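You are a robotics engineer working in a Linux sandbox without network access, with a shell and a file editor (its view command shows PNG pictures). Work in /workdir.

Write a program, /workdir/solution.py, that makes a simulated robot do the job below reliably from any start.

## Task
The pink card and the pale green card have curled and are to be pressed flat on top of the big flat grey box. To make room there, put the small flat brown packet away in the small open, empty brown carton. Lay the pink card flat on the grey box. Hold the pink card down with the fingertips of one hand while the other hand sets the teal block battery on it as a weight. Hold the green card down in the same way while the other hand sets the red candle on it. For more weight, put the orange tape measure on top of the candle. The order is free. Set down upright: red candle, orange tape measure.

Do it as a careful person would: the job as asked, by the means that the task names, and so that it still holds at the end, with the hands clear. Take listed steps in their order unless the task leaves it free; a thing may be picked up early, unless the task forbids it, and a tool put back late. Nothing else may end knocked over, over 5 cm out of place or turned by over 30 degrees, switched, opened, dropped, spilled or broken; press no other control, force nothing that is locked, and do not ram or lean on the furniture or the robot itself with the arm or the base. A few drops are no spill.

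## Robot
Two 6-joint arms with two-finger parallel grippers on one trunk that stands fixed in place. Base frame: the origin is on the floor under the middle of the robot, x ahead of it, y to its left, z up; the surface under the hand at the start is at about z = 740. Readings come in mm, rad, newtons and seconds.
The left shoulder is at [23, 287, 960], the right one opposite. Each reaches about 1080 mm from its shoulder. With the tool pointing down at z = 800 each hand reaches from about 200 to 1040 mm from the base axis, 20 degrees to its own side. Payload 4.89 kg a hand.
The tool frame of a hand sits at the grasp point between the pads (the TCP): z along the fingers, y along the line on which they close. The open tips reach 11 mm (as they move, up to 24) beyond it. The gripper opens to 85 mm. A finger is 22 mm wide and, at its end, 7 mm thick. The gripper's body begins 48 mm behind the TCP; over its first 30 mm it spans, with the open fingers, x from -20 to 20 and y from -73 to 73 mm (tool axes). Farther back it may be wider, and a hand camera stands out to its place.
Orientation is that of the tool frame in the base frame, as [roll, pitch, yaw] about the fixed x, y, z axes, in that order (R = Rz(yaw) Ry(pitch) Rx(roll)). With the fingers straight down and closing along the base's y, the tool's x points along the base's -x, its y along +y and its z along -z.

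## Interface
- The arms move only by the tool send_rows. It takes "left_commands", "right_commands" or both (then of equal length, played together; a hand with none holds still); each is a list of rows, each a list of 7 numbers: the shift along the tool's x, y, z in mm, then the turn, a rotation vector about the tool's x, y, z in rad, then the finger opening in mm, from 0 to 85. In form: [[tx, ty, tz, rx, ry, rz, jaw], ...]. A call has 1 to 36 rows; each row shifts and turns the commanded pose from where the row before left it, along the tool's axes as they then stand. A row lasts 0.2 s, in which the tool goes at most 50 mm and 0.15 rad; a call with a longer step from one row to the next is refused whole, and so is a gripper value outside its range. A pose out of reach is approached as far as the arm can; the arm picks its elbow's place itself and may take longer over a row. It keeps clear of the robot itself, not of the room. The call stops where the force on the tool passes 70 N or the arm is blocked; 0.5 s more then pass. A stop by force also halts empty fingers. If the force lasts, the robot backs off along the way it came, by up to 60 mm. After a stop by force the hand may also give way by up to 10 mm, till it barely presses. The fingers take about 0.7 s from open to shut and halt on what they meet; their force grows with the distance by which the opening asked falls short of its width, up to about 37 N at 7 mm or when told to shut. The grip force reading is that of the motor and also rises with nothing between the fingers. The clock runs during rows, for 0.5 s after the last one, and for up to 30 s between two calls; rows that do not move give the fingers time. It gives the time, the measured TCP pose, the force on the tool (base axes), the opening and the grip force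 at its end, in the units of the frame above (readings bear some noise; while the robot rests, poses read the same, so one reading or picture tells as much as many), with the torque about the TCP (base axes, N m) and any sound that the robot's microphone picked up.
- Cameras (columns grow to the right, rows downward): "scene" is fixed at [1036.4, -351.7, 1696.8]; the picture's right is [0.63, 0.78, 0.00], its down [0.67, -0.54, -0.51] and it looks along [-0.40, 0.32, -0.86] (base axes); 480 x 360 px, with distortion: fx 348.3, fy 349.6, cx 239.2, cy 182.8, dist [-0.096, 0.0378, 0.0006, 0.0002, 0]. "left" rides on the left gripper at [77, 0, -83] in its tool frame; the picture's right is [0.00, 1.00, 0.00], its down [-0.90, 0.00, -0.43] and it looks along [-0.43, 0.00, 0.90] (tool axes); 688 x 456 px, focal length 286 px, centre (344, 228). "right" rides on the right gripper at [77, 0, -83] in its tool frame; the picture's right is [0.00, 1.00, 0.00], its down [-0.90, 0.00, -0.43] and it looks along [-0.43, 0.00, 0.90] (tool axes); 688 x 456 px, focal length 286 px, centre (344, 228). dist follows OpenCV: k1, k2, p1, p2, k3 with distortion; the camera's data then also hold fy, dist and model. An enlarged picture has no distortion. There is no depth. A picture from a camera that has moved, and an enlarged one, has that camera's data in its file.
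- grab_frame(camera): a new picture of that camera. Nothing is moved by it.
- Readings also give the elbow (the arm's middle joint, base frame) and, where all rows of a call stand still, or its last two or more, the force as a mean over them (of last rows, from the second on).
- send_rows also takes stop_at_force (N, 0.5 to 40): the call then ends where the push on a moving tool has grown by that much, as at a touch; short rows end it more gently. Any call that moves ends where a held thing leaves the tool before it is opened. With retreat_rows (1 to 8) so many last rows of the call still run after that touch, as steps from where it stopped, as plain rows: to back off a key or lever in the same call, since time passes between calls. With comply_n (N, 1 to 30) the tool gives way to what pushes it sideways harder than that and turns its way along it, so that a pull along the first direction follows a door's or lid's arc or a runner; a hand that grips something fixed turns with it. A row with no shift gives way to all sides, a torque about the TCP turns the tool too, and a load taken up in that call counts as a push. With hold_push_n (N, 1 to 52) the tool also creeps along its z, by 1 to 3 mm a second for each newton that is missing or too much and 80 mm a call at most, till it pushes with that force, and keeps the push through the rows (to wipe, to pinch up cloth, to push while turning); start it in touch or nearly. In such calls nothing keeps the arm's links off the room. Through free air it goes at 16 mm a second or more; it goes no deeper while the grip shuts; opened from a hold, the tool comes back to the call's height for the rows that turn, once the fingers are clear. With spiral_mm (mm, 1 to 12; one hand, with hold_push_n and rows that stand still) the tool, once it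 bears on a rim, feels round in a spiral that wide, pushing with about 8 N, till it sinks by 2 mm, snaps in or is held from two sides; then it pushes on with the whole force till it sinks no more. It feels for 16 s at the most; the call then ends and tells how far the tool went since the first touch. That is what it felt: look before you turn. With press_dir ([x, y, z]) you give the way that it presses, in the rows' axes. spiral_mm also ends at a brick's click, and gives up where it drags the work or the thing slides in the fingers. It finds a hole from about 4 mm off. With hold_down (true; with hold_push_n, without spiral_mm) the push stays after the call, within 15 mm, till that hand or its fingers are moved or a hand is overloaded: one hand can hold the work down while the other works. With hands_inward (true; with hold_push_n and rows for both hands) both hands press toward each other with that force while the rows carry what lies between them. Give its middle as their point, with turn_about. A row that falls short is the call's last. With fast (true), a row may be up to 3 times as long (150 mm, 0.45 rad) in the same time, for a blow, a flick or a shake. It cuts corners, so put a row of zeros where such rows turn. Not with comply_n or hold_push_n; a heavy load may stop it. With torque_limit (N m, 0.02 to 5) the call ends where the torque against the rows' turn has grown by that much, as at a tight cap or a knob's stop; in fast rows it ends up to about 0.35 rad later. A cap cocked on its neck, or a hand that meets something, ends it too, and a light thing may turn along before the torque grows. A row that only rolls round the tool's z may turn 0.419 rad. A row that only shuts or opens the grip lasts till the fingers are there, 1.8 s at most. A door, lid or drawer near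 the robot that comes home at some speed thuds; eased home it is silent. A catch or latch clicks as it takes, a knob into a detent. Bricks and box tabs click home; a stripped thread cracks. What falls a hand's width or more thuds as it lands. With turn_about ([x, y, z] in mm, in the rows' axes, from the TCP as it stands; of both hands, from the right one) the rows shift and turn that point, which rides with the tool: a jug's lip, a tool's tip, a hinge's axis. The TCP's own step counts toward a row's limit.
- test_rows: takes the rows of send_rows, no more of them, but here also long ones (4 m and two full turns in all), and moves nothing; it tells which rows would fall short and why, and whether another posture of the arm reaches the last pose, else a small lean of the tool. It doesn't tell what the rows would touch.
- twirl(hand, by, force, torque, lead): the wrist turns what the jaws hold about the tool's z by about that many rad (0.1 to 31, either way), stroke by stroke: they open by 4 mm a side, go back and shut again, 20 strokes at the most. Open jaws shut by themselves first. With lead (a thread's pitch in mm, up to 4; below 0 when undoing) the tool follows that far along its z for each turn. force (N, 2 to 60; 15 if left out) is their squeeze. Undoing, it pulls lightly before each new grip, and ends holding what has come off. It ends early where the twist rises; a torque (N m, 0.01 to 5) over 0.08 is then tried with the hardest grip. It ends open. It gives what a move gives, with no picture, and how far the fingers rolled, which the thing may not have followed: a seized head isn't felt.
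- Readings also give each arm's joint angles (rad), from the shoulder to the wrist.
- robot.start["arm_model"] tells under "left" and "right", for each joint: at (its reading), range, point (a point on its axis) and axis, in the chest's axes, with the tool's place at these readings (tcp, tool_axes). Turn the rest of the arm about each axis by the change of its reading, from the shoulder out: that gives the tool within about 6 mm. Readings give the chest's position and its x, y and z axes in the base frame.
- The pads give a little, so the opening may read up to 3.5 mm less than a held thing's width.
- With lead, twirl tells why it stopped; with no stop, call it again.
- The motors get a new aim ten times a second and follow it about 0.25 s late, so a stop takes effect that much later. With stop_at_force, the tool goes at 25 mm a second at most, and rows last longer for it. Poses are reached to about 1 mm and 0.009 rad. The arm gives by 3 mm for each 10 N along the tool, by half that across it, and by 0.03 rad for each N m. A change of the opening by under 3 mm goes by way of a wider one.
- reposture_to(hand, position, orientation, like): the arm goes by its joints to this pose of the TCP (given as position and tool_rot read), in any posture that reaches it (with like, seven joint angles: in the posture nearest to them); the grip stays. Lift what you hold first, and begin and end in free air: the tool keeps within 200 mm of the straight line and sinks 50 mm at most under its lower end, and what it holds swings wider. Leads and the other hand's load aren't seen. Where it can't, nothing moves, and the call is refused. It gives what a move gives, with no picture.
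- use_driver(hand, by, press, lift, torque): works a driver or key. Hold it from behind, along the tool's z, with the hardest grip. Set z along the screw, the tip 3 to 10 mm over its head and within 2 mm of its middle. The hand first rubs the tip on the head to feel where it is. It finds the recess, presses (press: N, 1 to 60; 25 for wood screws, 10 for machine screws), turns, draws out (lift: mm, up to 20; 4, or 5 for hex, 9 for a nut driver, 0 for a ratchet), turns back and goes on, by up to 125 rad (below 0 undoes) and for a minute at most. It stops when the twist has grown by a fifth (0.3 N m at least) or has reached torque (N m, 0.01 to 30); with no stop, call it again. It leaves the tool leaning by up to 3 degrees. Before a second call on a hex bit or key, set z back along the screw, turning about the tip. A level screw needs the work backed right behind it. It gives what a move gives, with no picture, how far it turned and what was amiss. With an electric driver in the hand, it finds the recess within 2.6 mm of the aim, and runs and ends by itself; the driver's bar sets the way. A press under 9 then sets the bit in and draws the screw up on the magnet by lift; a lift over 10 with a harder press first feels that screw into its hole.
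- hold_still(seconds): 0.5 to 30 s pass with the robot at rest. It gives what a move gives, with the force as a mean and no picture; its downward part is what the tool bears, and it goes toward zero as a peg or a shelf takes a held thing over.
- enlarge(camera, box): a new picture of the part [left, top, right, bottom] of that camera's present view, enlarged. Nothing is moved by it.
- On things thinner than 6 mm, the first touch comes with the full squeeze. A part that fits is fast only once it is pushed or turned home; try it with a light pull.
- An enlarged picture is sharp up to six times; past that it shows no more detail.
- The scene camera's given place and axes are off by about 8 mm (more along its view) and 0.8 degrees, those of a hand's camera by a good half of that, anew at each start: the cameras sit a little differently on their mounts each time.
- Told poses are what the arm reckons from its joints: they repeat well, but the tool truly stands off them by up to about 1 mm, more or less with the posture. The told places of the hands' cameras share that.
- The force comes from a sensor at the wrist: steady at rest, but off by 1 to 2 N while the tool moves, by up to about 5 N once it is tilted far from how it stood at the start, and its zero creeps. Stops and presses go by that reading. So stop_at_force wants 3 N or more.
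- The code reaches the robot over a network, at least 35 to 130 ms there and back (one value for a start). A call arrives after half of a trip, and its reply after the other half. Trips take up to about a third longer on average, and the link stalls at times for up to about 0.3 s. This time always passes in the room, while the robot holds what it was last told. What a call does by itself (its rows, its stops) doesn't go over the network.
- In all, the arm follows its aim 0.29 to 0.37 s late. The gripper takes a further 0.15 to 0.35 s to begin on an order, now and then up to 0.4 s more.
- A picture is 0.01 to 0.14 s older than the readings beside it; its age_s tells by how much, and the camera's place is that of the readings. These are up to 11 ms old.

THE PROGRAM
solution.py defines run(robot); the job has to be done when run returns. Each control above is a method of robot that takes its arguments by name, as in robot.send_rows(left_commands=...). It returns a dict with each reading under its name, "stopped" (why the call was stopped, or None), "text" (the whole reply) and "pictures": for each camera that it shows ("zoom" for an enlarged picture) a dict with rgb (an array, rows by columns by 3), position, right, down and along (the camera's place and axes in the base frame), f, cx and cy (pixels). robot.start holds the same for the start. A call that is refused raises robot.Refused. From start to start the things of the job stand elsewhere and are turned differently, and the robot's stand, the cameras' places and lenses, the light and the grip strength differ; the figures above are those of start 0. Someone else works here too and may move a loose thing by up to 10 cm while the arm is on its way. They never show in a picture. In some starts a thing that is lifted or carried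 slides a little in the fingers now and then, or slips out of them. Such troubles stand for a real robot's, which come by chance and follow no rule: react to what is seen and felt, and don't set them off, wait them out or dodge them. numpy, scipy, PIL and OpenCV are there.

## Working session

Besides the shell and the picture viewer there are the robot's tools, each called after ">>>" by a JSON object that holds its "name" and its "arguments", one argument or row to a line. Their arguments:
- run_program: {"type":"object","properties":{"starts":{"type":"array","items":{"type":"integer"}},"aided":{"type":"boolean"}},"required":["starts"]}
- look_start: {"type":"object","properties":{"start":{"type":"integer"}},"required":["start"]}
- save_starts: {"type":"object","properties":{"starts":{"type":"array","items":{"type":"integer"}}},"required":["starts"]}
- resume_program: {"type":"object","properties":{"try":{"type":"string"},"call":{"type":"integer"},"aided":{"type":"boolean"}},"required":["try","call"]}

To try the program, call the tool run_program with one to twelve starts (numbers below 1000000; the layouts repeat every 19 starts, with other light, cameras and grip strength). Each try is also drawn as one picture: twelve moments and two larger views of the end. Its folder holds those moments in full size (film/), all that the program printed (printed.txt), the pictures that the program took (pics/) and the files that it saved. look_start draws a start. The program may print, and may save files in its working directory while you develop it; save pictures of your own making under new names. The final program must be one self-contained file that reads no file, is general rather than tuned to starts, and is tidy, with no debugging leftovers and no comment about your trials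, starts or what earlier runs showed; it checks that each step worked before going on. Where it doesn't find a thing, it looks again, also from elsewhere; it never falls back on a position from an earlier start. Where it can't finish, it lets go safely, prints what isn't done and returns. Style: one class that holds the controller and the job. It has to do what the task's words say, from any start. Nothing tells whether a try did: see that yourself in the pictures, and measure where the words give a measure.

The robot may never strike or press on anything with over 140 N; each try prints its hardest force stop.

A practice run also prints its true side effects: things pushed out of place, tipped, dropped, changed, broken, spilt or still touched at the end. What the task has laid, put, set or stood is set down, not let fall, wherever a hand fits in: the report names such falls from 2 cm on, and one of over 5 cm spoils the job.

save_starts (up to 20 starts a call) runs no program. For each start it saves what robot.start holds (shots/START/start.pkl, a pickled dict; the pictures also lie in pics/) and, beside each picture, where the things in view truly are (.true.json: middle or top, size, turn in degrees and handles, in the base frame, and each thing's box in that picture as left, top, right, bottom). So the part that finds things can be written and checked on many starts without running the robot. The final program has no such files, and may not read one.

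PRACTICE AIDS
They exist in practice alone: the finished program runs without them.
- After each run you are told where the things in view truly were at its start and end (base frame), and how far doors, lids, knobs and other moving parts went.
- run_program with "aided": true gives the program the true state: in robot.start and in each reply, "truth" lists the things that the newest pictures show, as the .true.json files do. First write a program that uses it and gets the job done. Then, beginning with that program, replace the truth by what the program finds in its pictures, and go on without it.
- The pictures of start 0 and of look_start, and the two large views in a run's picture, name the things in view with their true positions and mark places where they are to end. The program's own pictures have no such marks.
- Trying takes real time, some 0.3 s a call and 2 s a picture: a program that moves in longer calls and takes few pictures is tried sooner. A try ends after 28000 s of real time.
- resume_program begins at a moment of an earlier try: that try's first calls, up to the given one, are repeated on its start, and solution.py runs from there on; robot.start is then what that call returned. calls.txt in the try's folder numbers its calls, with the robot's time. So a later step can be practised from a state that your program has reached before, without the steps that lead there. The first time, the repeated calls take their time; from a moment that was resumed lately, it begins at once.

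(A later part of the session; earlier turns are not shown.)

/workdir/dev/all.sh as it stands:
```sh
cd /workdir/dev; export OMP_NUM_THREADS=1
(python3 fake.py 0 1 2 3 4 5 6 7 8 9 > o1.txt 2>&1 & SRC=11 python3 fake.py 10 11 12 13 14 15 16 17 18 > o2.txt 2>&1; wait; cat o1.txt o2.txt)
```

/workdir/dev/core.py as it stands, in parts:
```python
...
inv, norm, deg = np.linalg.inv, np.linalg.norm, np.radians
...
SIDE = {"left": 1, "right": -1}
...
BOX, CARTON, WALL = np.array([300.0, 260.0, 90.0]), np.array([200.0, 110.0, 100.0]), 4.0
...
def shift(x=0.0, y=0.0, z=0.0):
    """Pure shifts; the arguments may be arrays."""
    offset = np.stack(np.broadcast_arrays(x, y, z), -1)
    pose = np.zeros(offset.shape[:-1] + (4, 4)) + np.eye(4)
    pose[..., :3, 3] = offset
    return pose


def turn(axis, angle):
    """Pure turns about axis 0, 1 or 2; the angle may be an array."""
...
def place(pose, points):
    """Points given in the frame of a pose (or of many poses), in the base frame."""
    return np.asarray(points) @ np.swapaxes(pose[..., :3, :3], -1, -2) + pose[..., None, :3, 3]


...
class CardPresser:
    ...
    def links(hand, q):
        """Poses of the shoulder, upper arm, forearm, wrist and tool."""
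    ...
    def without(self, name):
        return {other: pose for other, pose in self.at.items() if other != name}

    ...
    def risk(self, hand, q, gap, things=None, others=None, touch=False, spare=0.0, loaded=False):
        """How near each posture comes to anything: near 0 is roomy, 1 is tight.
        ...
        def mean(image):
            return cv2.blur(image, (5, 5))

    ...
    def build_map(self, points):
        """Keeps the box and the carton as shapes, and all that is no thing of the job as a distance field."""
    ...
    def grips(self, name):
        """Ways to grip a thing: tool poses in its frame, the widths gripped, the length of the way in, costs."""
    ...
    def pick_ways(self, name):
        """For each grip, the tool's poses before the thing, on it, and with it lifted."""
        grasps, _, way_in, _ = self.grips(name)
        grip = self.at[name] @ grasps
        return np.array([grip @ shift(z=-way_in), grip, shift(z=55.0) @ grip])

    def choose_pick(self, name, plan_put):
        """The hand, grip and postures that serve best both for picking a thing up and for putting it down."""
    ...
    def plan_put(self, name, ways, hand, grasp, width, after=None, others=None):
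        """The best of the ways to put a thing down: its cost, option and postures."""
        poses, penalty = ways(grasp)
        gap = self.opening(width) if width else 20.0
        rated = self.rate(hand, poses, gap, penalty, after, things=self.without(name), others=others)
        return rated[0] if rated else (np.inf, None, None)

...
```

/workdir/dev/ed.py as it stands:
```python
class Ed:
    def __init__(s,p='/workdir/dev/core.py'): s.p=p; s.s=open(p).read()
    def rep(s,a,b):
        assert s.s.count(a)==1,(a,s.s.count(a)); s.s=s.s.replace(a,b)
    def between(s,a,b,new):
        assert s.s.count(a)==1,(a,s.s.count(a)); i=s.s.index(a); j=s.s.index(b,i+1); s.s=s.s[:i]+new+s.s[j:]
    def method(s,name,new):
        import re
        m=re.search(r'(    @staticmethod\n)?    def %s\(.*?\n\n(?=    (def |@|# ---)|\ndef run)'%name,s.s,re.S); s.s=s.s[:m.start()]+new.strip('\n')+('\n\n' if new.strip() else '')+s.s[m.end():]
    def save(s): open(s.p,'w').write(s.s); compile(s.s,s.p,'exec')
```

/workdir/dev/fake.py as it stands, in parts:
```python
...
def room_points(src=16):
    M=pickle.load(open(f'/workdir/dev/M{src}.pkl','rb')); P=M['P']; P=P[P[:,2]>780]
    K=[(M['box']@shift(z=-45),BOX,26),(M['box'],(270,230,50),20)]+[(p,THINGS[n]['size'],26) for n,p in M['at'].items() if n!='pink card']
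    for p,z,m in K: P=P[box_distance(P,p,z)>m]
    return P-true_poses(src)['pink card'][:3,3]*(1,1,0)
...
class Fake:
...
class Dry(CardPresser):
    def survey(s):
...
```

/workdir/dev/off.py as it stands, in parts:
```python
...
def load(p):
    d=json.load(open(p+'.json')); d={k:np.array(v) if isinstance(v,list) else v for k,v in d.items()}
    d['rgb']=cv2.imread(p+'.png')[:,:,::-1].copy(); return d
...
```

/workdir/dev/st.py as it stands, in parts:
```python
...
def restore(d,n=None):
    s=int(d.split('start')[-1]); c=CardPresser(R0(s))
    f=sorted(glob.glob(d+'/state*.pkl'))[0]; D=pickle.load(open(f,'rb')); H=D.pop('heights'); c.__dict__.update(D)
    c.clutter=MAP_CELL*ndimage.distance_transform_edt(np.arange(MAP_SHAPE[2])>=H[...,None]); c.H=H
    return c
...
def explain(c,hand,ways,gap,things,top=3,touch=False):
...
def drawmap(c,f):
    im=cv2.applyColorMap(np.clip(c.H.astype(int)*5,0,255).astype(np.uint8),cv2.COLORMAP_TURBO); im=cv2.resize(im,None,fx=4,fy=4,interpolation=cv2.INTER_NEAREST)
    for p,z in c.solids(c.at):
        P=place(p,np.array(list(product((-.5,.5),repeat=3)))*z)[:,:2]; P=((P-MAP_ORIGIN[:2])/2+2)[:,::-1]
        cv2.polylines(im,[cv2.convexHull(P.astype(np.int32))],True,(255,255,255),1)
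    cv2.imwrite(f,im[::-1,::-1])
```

View /workdir/dev/a.png

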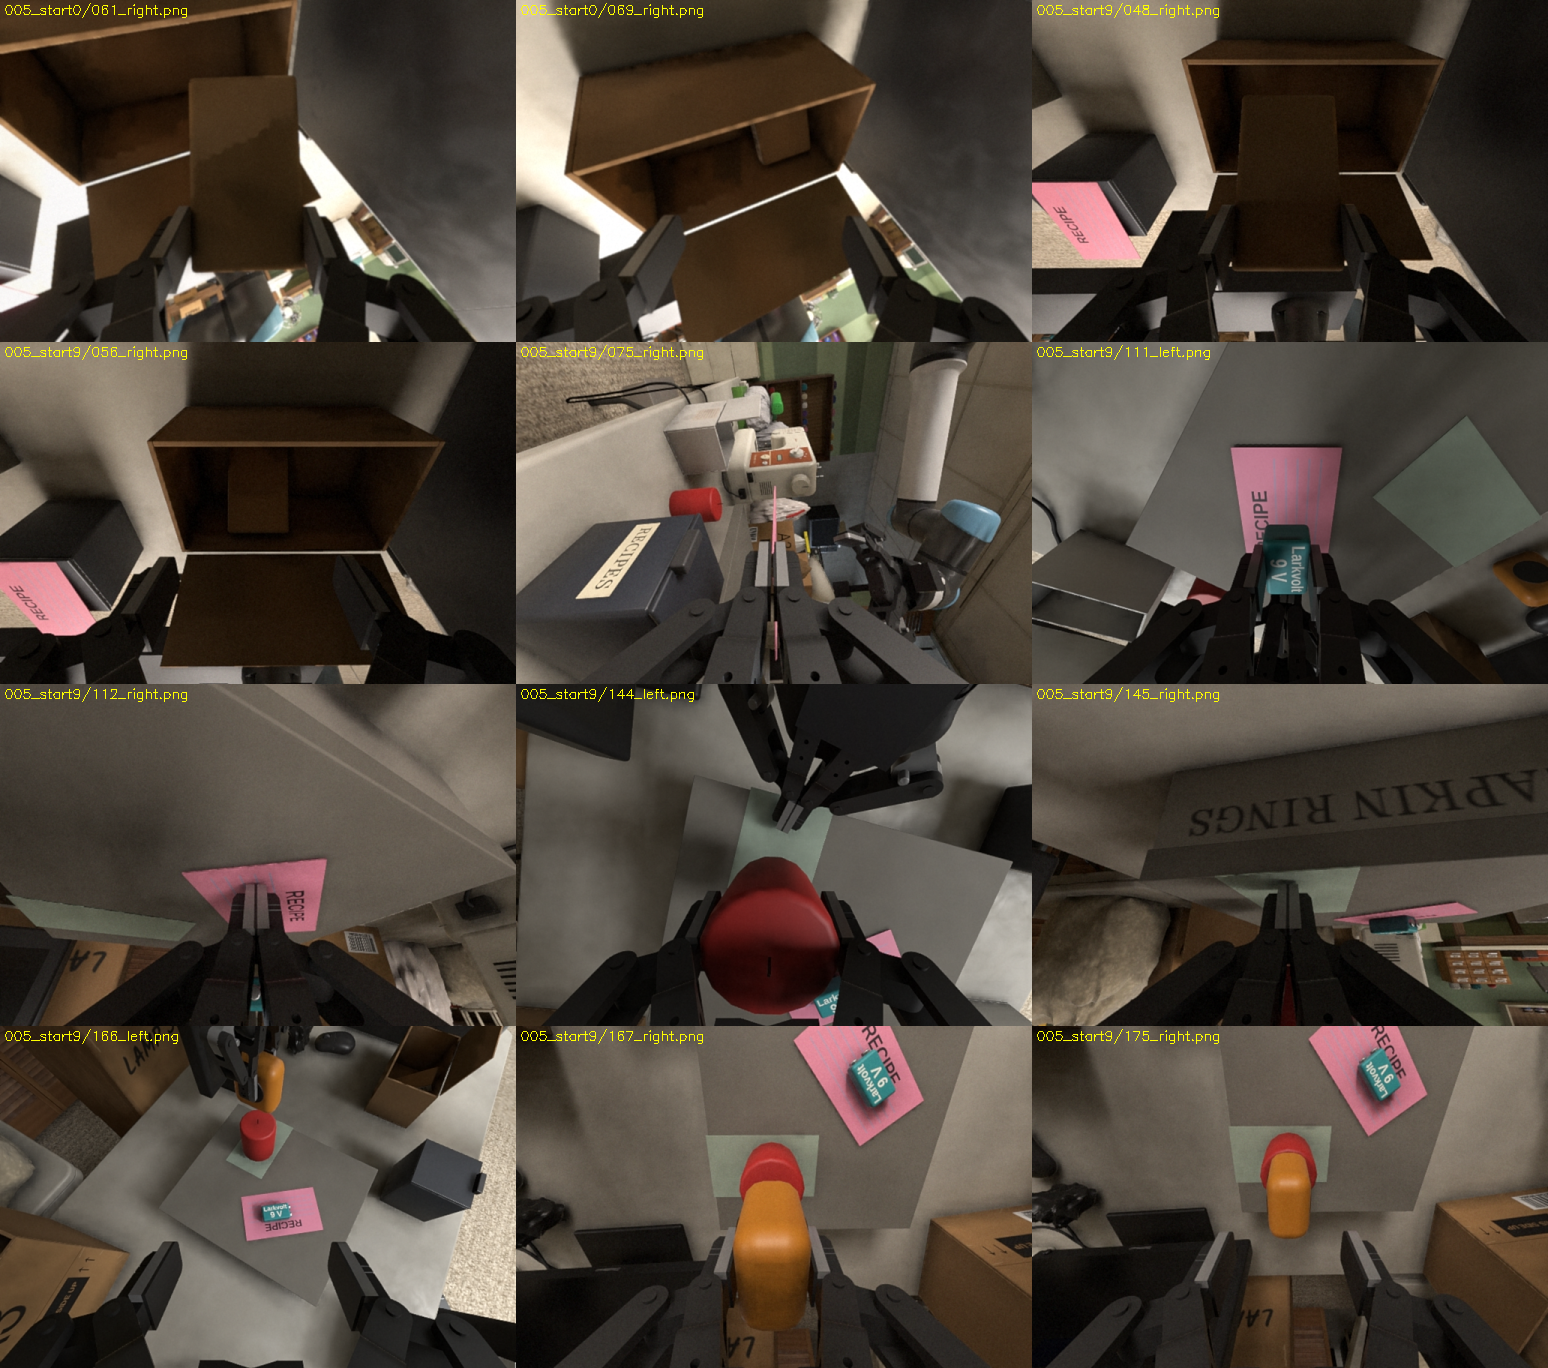

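```bash
cd /workdir/dev && cat > e1.py <<'EOF'
from ed import Ed
e=Ed()
e.method('carton_walls','''
    def carton_walls(self, points):
        """The carton's walls in its own frame, and each open flap as a plate from the rim to the edge seen over it."""
        local, walls = place(inv(self.carton), points), []
        for quarter in range(4):
            long, across = CARTON[:2] if quarter % 2 == 0 else CARTON[1::-1]
            rim = turn(2, quarter * np.pi / 2) @ shift(0, (across - WALL) / 2)
            walls.append((rim @ shift(z=-CARTON[2] / 2), (long, WALL, CARTON[2])))
            x, y, z = place(inv(rim), local).T
            over = (np.abs(x) < long / 2 - 25) & (np.abs(y - 15) < 30) & (z > 40) & (z < 130)
            if over.sum() > long:
                out, up = np.median(y[over]), np.median(z[over]) + 5
                walls.append((rim @ shift(0, out / 2, up / 2) @ turn(0, -np.arctan2(out, up)), (long, 8, np.hypot(out, up))))
        return walls
''')
e.rep("np.sqrt(300 * depth.mean())","np.sqrt(300 * max(depth.mean(), 30))")
e.save()
EOF
python3 e1.py && cat > t4.py <<'EOF'
from st import *
for s in (1,0,9):
    c=restore(f'/workdir/runs/005_start{s}'); c.build_map(pickle.load(open(f'C{s}.pkl','rb')))
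    print([(p[:3,3].round(),p[:3,2].round(2),np.round(z)) for p,z in c.walls if p[2,3]>0])
    h,o,q=c.choose_pick('packet',partial(c.plan_put,'packet',c.carton_ways)); G=c.grips('packet')[0][o]
    r=c.plan_put('packet',c.carton_ways,h,G,60,q[-1]); print(h,o,r[:2],c.links(h,r[2][2])[-1][:3,2:].T, [c.risk(h,x[None],85,c.without('packet')) for x in r[2]])
EOF
python3 t4.py; timeout 550 bash all.sh
```

```text
[(array([ 0., 60., 49.]), array([0.  , 0.15, 0.99]), array([200.,   8.,  98.]))]
left 8 (np.float64(1.5831206605155197), np.int64(39)) [[  -0.22   -0.4    -0.89]
 [ 498.5  -420.44  834.39]] [array([0.]), array([0.01]), array([0.09]), array([0.])]
[(array([ 0., 63., 49.]), array([0.  , 0.2 , 0.98]), array([200.,   8., 100.]))]
right 3 (np.float64(1.5679869501829022), np.int64(56)) [[  -0.47   -0.12   -0.87]
 [ 608.86 -380.72  834.53]] [array([0.03]), array([0.14]), array([0.37]), array([0.08])]
[(array([ 0., 64., 49.]), array([0.  , 0.22, 0.98]), array([200.,   8., 100.]))]
right 3 (np.float64(1.4305416768971737), np.int64(56)) [[  -0.47   -0.12   -0.87]
 [ 608.86 -384.72  834.53]] [array([0.03]), array([0.16]), array([0.33]), array([0.06])]
0 cpu 10 rt 234 (34, 'tin', 'right', 51, 79) (26, 155, '') R(t30 y-3 cu) R(t36 y-143) R(t84 y10 F) REPOSTURE R(t66 y7 F) L(t8 y-145 cu) REPOSTURE R(t40 y-24) L(t8 y-154 cu) R(t23 y56 cu) L(t40 y-33) R(t23 y162 cu) R(t15 y72 cu) R(t15 y87 cu)
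1 cpu 8 rt 209 (13, 'sewing', 'left', 43, 200) (34, 137, '') L(t40 y3 cu) L(t27 y-120) R(t90 y80) R(t66 y128) L(t8 y-86) R(t30 y77) L(t8 y-133) L(t0 y0) R(t40 y33) L(t0 y0) R(t7 y-120 cu) R(t8 y-72 cu)
2 cpu 8 rt 218 (29, 'tin', 'left', 54, 84) (32, 143, '') L(t40 y90 cu) L(t27 y-120) L(t86 y-45 F) REPOSTURE L(t66 y-0 F) L(t8 y-90) REPOSTURE R(t30 y78) L(t8 y-132) R(t7 y72) L(t30 y-110) R(t7 y80) R(t8 y-24) R(t7 y-15)
3 cpu 6 rt 206 (25, 'sewing', 'left', 40, 135) (31, 141, '') L(t30 y83 cu) L(t33 y-136) L(t87 y-50 F) REPOSTURE L(t66 y-12 F) L(t0 y0) REPOSTURE R(t40 y91) L(t0 y0) L(t45 y99 cu) R(t30 y53) L(t45 y-112 cu) R(t0 y0) R(t0 y0)
no clear way for the right arm
4 cpu 10 rt 216 (25, 'tin', 'right', 51, 93) (35, 140, '') L(t40 y-2 cu) L(t27 y-120) R(t89 y75) R(t89 y75) R(t66 y148) L(t0 y0) R(t40 y102) L(t0 y0) R(t30 y74) L(t30 y-152) R(t30 y8) R(t0 y0) R(t0 y0)
there is no clear way to move the tape measure
there is no clear way to move the tape measure
5 cpu 12 rt 209 (27, 'sewing', 'left', 57, 120) (30, 154, '') R(t30 y-3 cu) R(t33 y-136) R(t84 y15 F) REPOSTURE R(t66 y12 F) L(t15 y11) REPOSTURE R(t60 y96 cu) L(t15 y-34) R(t15 y131) L(t30 y-43) R(t15 y152)
6 cpu 10 rt 212 (21, 'sewing', 'left', 31, 140) (29, 147, '') R(t30 y-4 cu) R(t33 y-136) R(t85 y30 F) REPOSTURE R(t66 y41 F) L(t15 y-76) REPOSTURE R(t30 y49) L(t15 y-156) L(t8 y-12) R(t40 y126) L(t8 y-34) R(t0 y0) R(t0 y0)
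7 cpu 10 rt 214 (24, 'sewing', 'left', 43, 116) (32, 139, '') L(t40 y80 cu) L(t27 y-120) L(t85 y-35 F) REPOSTURE L(t66 y-45 F) L(t7 y-90) REPOSTURE R(t30 y143) L(t7 y-7) R(t7 y57) L(t40 y-40) R(t8 y115) R(t0 y0) R(t0 y0)
8 cpu 6 rt 224 (5, 'tower', 'right', 13, 176, [378.0, -94.0, 1072.0], 6, ['weight_card', 'hold_down', 'touch_down', 'line']) (17, 190, '') L(t30 y101 cu) L(t23 y180) L(t89 y70 cu) L(t66 y126) L(t22 y-90) R(t40 y4 cu) L(t23 y-126) L(t60 y107 cu) R(t50 y1 cu) L(t60 y-104 cu) L(t0 y0) L(t0 y0)
9 cpu 6 rt 205 (25, 'tin', 'right', 51, 81) (33, 132, '') R(t30 y89 cu) R(t36 y-143) R(t90 y80) R(t66 y124) L(t7 y-90) R(t30 y33) L(t7 y-137) L(t15 y152 cu) R(t40 y79) L(t15 y-76 cu) R(t0 y0) R(t0 y0)
10 cpu 11 rt 218 (13, 'sewing', 'left', 45, 124) (26, 144, '') L(t30 y-77 cu) L(t33 y-136) L(t85 y-35 F) REPOSTURE L(t66 y-22 F) L(t15 y-90) REPOSTURE R(t30 y76) L(t15 y-149) L(t38 y41 cu) R(t30 y63) L(t37 y-92 cu) R(t8 y-111 cu) R(t7 y-17 cu)
11 cpu 7 rt 241 (-3, 'sewing', 'left', 18, 164, [684.0, 360.0, 1051.0], 10, ['weight_card', 'take', 'line']) (27, 192, '') R(t30 y86 cu) R(t33 y-136) L(t86 y-45 F) REPOSTURE L(t66 y11 F) L(t7 y-90) REPOSTURE R(t40 y29) L(t8 y-121) L(t38 y108 cu) R(t60 y6 cu) L(t38 y-79 cu) L(t15 y159) L(t15 y-34)
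12 cpu 7 rt 212 (19, 'sewing', 'right', 43, 150) (32, 178, '') R(t30 y6 cu) R(t33 y-136) L(t86 y-40 F) REPOSTURE L(t66 y-19 F) L(t7 y-90) REPOSTURE R(t30 y14) L(t7 y-156) R(t37 y50 cu) L(t30 y-144) R(t38 y36 cu) R(t7 y108 cu) R(t7 y126 cu)
13 cpu 7 rt 231 (-1, 'sewing', 'left', 31, 137, [750.0, 380.0, 1063.0], 22, ['approach', 'approach', 'travel', 'follow']) (21, 192, '') R(t30 y96 cu) R(t33 y-136) L(t85 y-35 F) REPOSTURE L(t66 y-29 F) L(t0 y0) REPOSTURE R(t40 y19) L(t0 y0) L(t38 y102 cu) R(t40 y66) L(t38 y-49 cu) R(t30 y-74 cu) R(t30 y36 cu)
14 cpu 10 rt 222 (16, 'sewing', 'right', 35, 157) (32, 136, '') R(t30 y-81 cu) R(t23 y180) R(t89 y70) R(t66 y-101) L(t15 y-90) R(t50 y117 cu) L(t15 y-8) R(t30 y71) L(t30 y-141) R(t30 y64) R(t8 y-105 cu) R(t8 y-66 cu)
15 cpu 8 rt 209 (13, 'sewing', 'left', 31, 127) (33, 133, '') R(t30 y-10 cu) R(t33 y-136) L(t85 y-35 F) REPOSTURE L(t66 y-30 F) L(t7 y-90) REPOSTURE R(t30 y28) L(t7 y-172) R(t30 y61) L(t30 y-170) R(t30 y-10) R(t15 y11) R(t15 y35)
16 cpu 7 rt 208 (25, 'tin', 'right', 51, 73) (30, 130, '') R(t30 y87) R(t29 y-165 cu) R(t90 y80) R(t58 y77) REPOSTURE L(t7 y-90) R(t40 y35) L(t7 y-170) R(t7 y96) L(t30 y-133) R(t7 y72) R(t30 y-174 cu) R(t30 y102 cu)
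17 cpu 10 rt 215 (30, 'tin', 'left', 54, 75) (33, 130, '') R(t30 y-87 cu) R(t33 y-136) L(t86 y-40 F) REPOSTURE L(t66 y-37 F) L(t15 y-90) REPOSTURE R(t50 y126 cu) L(t15 y-9) R(t23 y125 cu) L(t40 y-107) R(t22 y93 cu) R(t0 y0) R(t0 y0)
18 cpu 7 rt 205 (30, 'tin', 'left', 54, 77) (32, 133, '') R(t30 y-1 cu) R(t33 y-136) L(t86 y-40 F) REPOSTURE L(t66 y-26 F) L(t8 y-84) REPOSTURE R(t30 y17) L(t7 y-163) R(t8 y33) L(t30 y-151) R(t7 y9) R(t0 y0) R(t0 y0)
```

```bash
cd /workdir/dev && cat > t5.py <<'EOF'
import fake
from fake import *
from st import explain,drawmap
for n,name,src in ((5,'tape measure',16),(5,'tape measure',1)):
    fake.ROOM=room_points(src); r=Fake(n); c=Dry(r); c.n=n; c.survey(); c.at.pop('packet')
    print(c.at[name][:3,3],c.box[:3,3],c.carton[:3,3])
    for h in SIDE: explain(c,h,c.pick_ways(name),61,c.without(name),2)
c.H=(c.clutter==0).sum(2); drawmap(c,'a.png')
im=cv2.imread('a.png'); sc=cv2.resize(cv2.imread(glob.glob('../shots/5/pics/*scene.png')[0]),(768,576)); cv2.imwrite('a.png',np.hstack([im[:,300:1000],sc]))
EOF
python3 t5.py
```

```text
[ 780. -284.  774.] [833. -65. 830.] [ 660. -360.  840.]
left 1 116 t30 y-83 cu step 1 q[0.54 1.4  0.3  2.04 1.17 2.3 ] slack 0.27 risk 13.18 clutter#-12 76@[ 416.  199. 1033.   60.] known#19 -5@[ 721. -270.  833.   11.]
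left 1 110 t45 y-83 cu step 1 q[0.49 1.32 0.62 2.46 0.95 2.36] slack 0.58 risk 17.08 clutter#-2 42@[668. -58. 916.  46.] known#19 -6@[ 720. -261.  826.   11.]
left -1 none in reach
right 1 83 t15 y7    step 1 q[-0.01  0.71  1.63  2.6   1.54 -0.13] slack 1.23 risk 0.49 clutter#-5 37@[ 618. -437. 1011.   46.] known#11 7@[ 763. -229.  833.   11.]
right 1 80 t8 y7    step 1 q[-0.    0.73  1.52  2.38  1.55 -0.12] slack 1.22 risk 0.50 clutter#-5 40@[ 648. -434. 1030.   46.] known#11 6@[ 768. -229.  834.   11.]
right -1 170 t23 y7 cu step 1 q[-0.02  0.96  0.97 -0.82 -1.52 -0.13] slack 0.33 risk 0.43 clutter#-5 31@[ 776. -443. 1064.   46.] known#19 7@[ 759. -230.  831.   11.]
right -1 169 t23 y7 cu step 1 q[-0.02  0.97  0.97 -0.81 -1.52 -0.13] slack 0.35 risk 0.58 clutter#-5 31@[ 776. -443. 1056.   46.] known#4 16@[ 746. -270.  864.   24.]
[ 780. -284.  774.] [833. -65. 830.] [ 660. -360.  840.]
left 1 116 t30 y-83 cu step 1 q[0.54 1.4  0.3  2.04 1.17 2.3 ] slack 0.27 risk 13.18 clutter#-12 71@[ 416.  199. 1033.   60.] known#19 -5@[ 721. -270.  833.   11.]
left 1 110 t45 y-83 cu step 1 q[0.49 1.32 0.62 2.46 0.95 2.36] slack 0.58 risk 17.08 clutter#-2 42@[668. -58. 916.  46.] known#19 -6@[ 720. -261.  826.   11.]
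left -1 none in reach
right 1 83 t15 y7    step 1 q[-0.01  0.71  1.63  2.6   1.54 -0.13] slack 1.23 risk 0.48 clutter#-5 37@[ 618. -437. 1011.   46.] known#11 7@[ 763. -229.  833.   11.]
right 1 80 t8 y7    step 1 q[-0.    0.73  1.52  2.38  1.55 -0.12] slack 1.22 risk 0.50 clutter#-5 40@[ 648. -434. 1030.   46.] known#11 6@[ 768. -229.  834.   11.]
right -1 170 t23 y7 cu step 1 q[-0.02  0.96  0.97 -0.82 -1.52 -0.13] slack 0.33 risk 0.43 clutter#-5 31@[ 776. -443. 1064.   46.] known#19 7@[ 759. -230.  831.   11.]
right -1 169 t23 y7 cu step 1 q[-0.02  0.97  0.97 -0.81 -1.52 -0.13] slack 0.35 risk 0.58 clutter#-5 31@[ 776. -443. 1056.   46.] known#4 16@[ 746. -270.  864.   24.]
```

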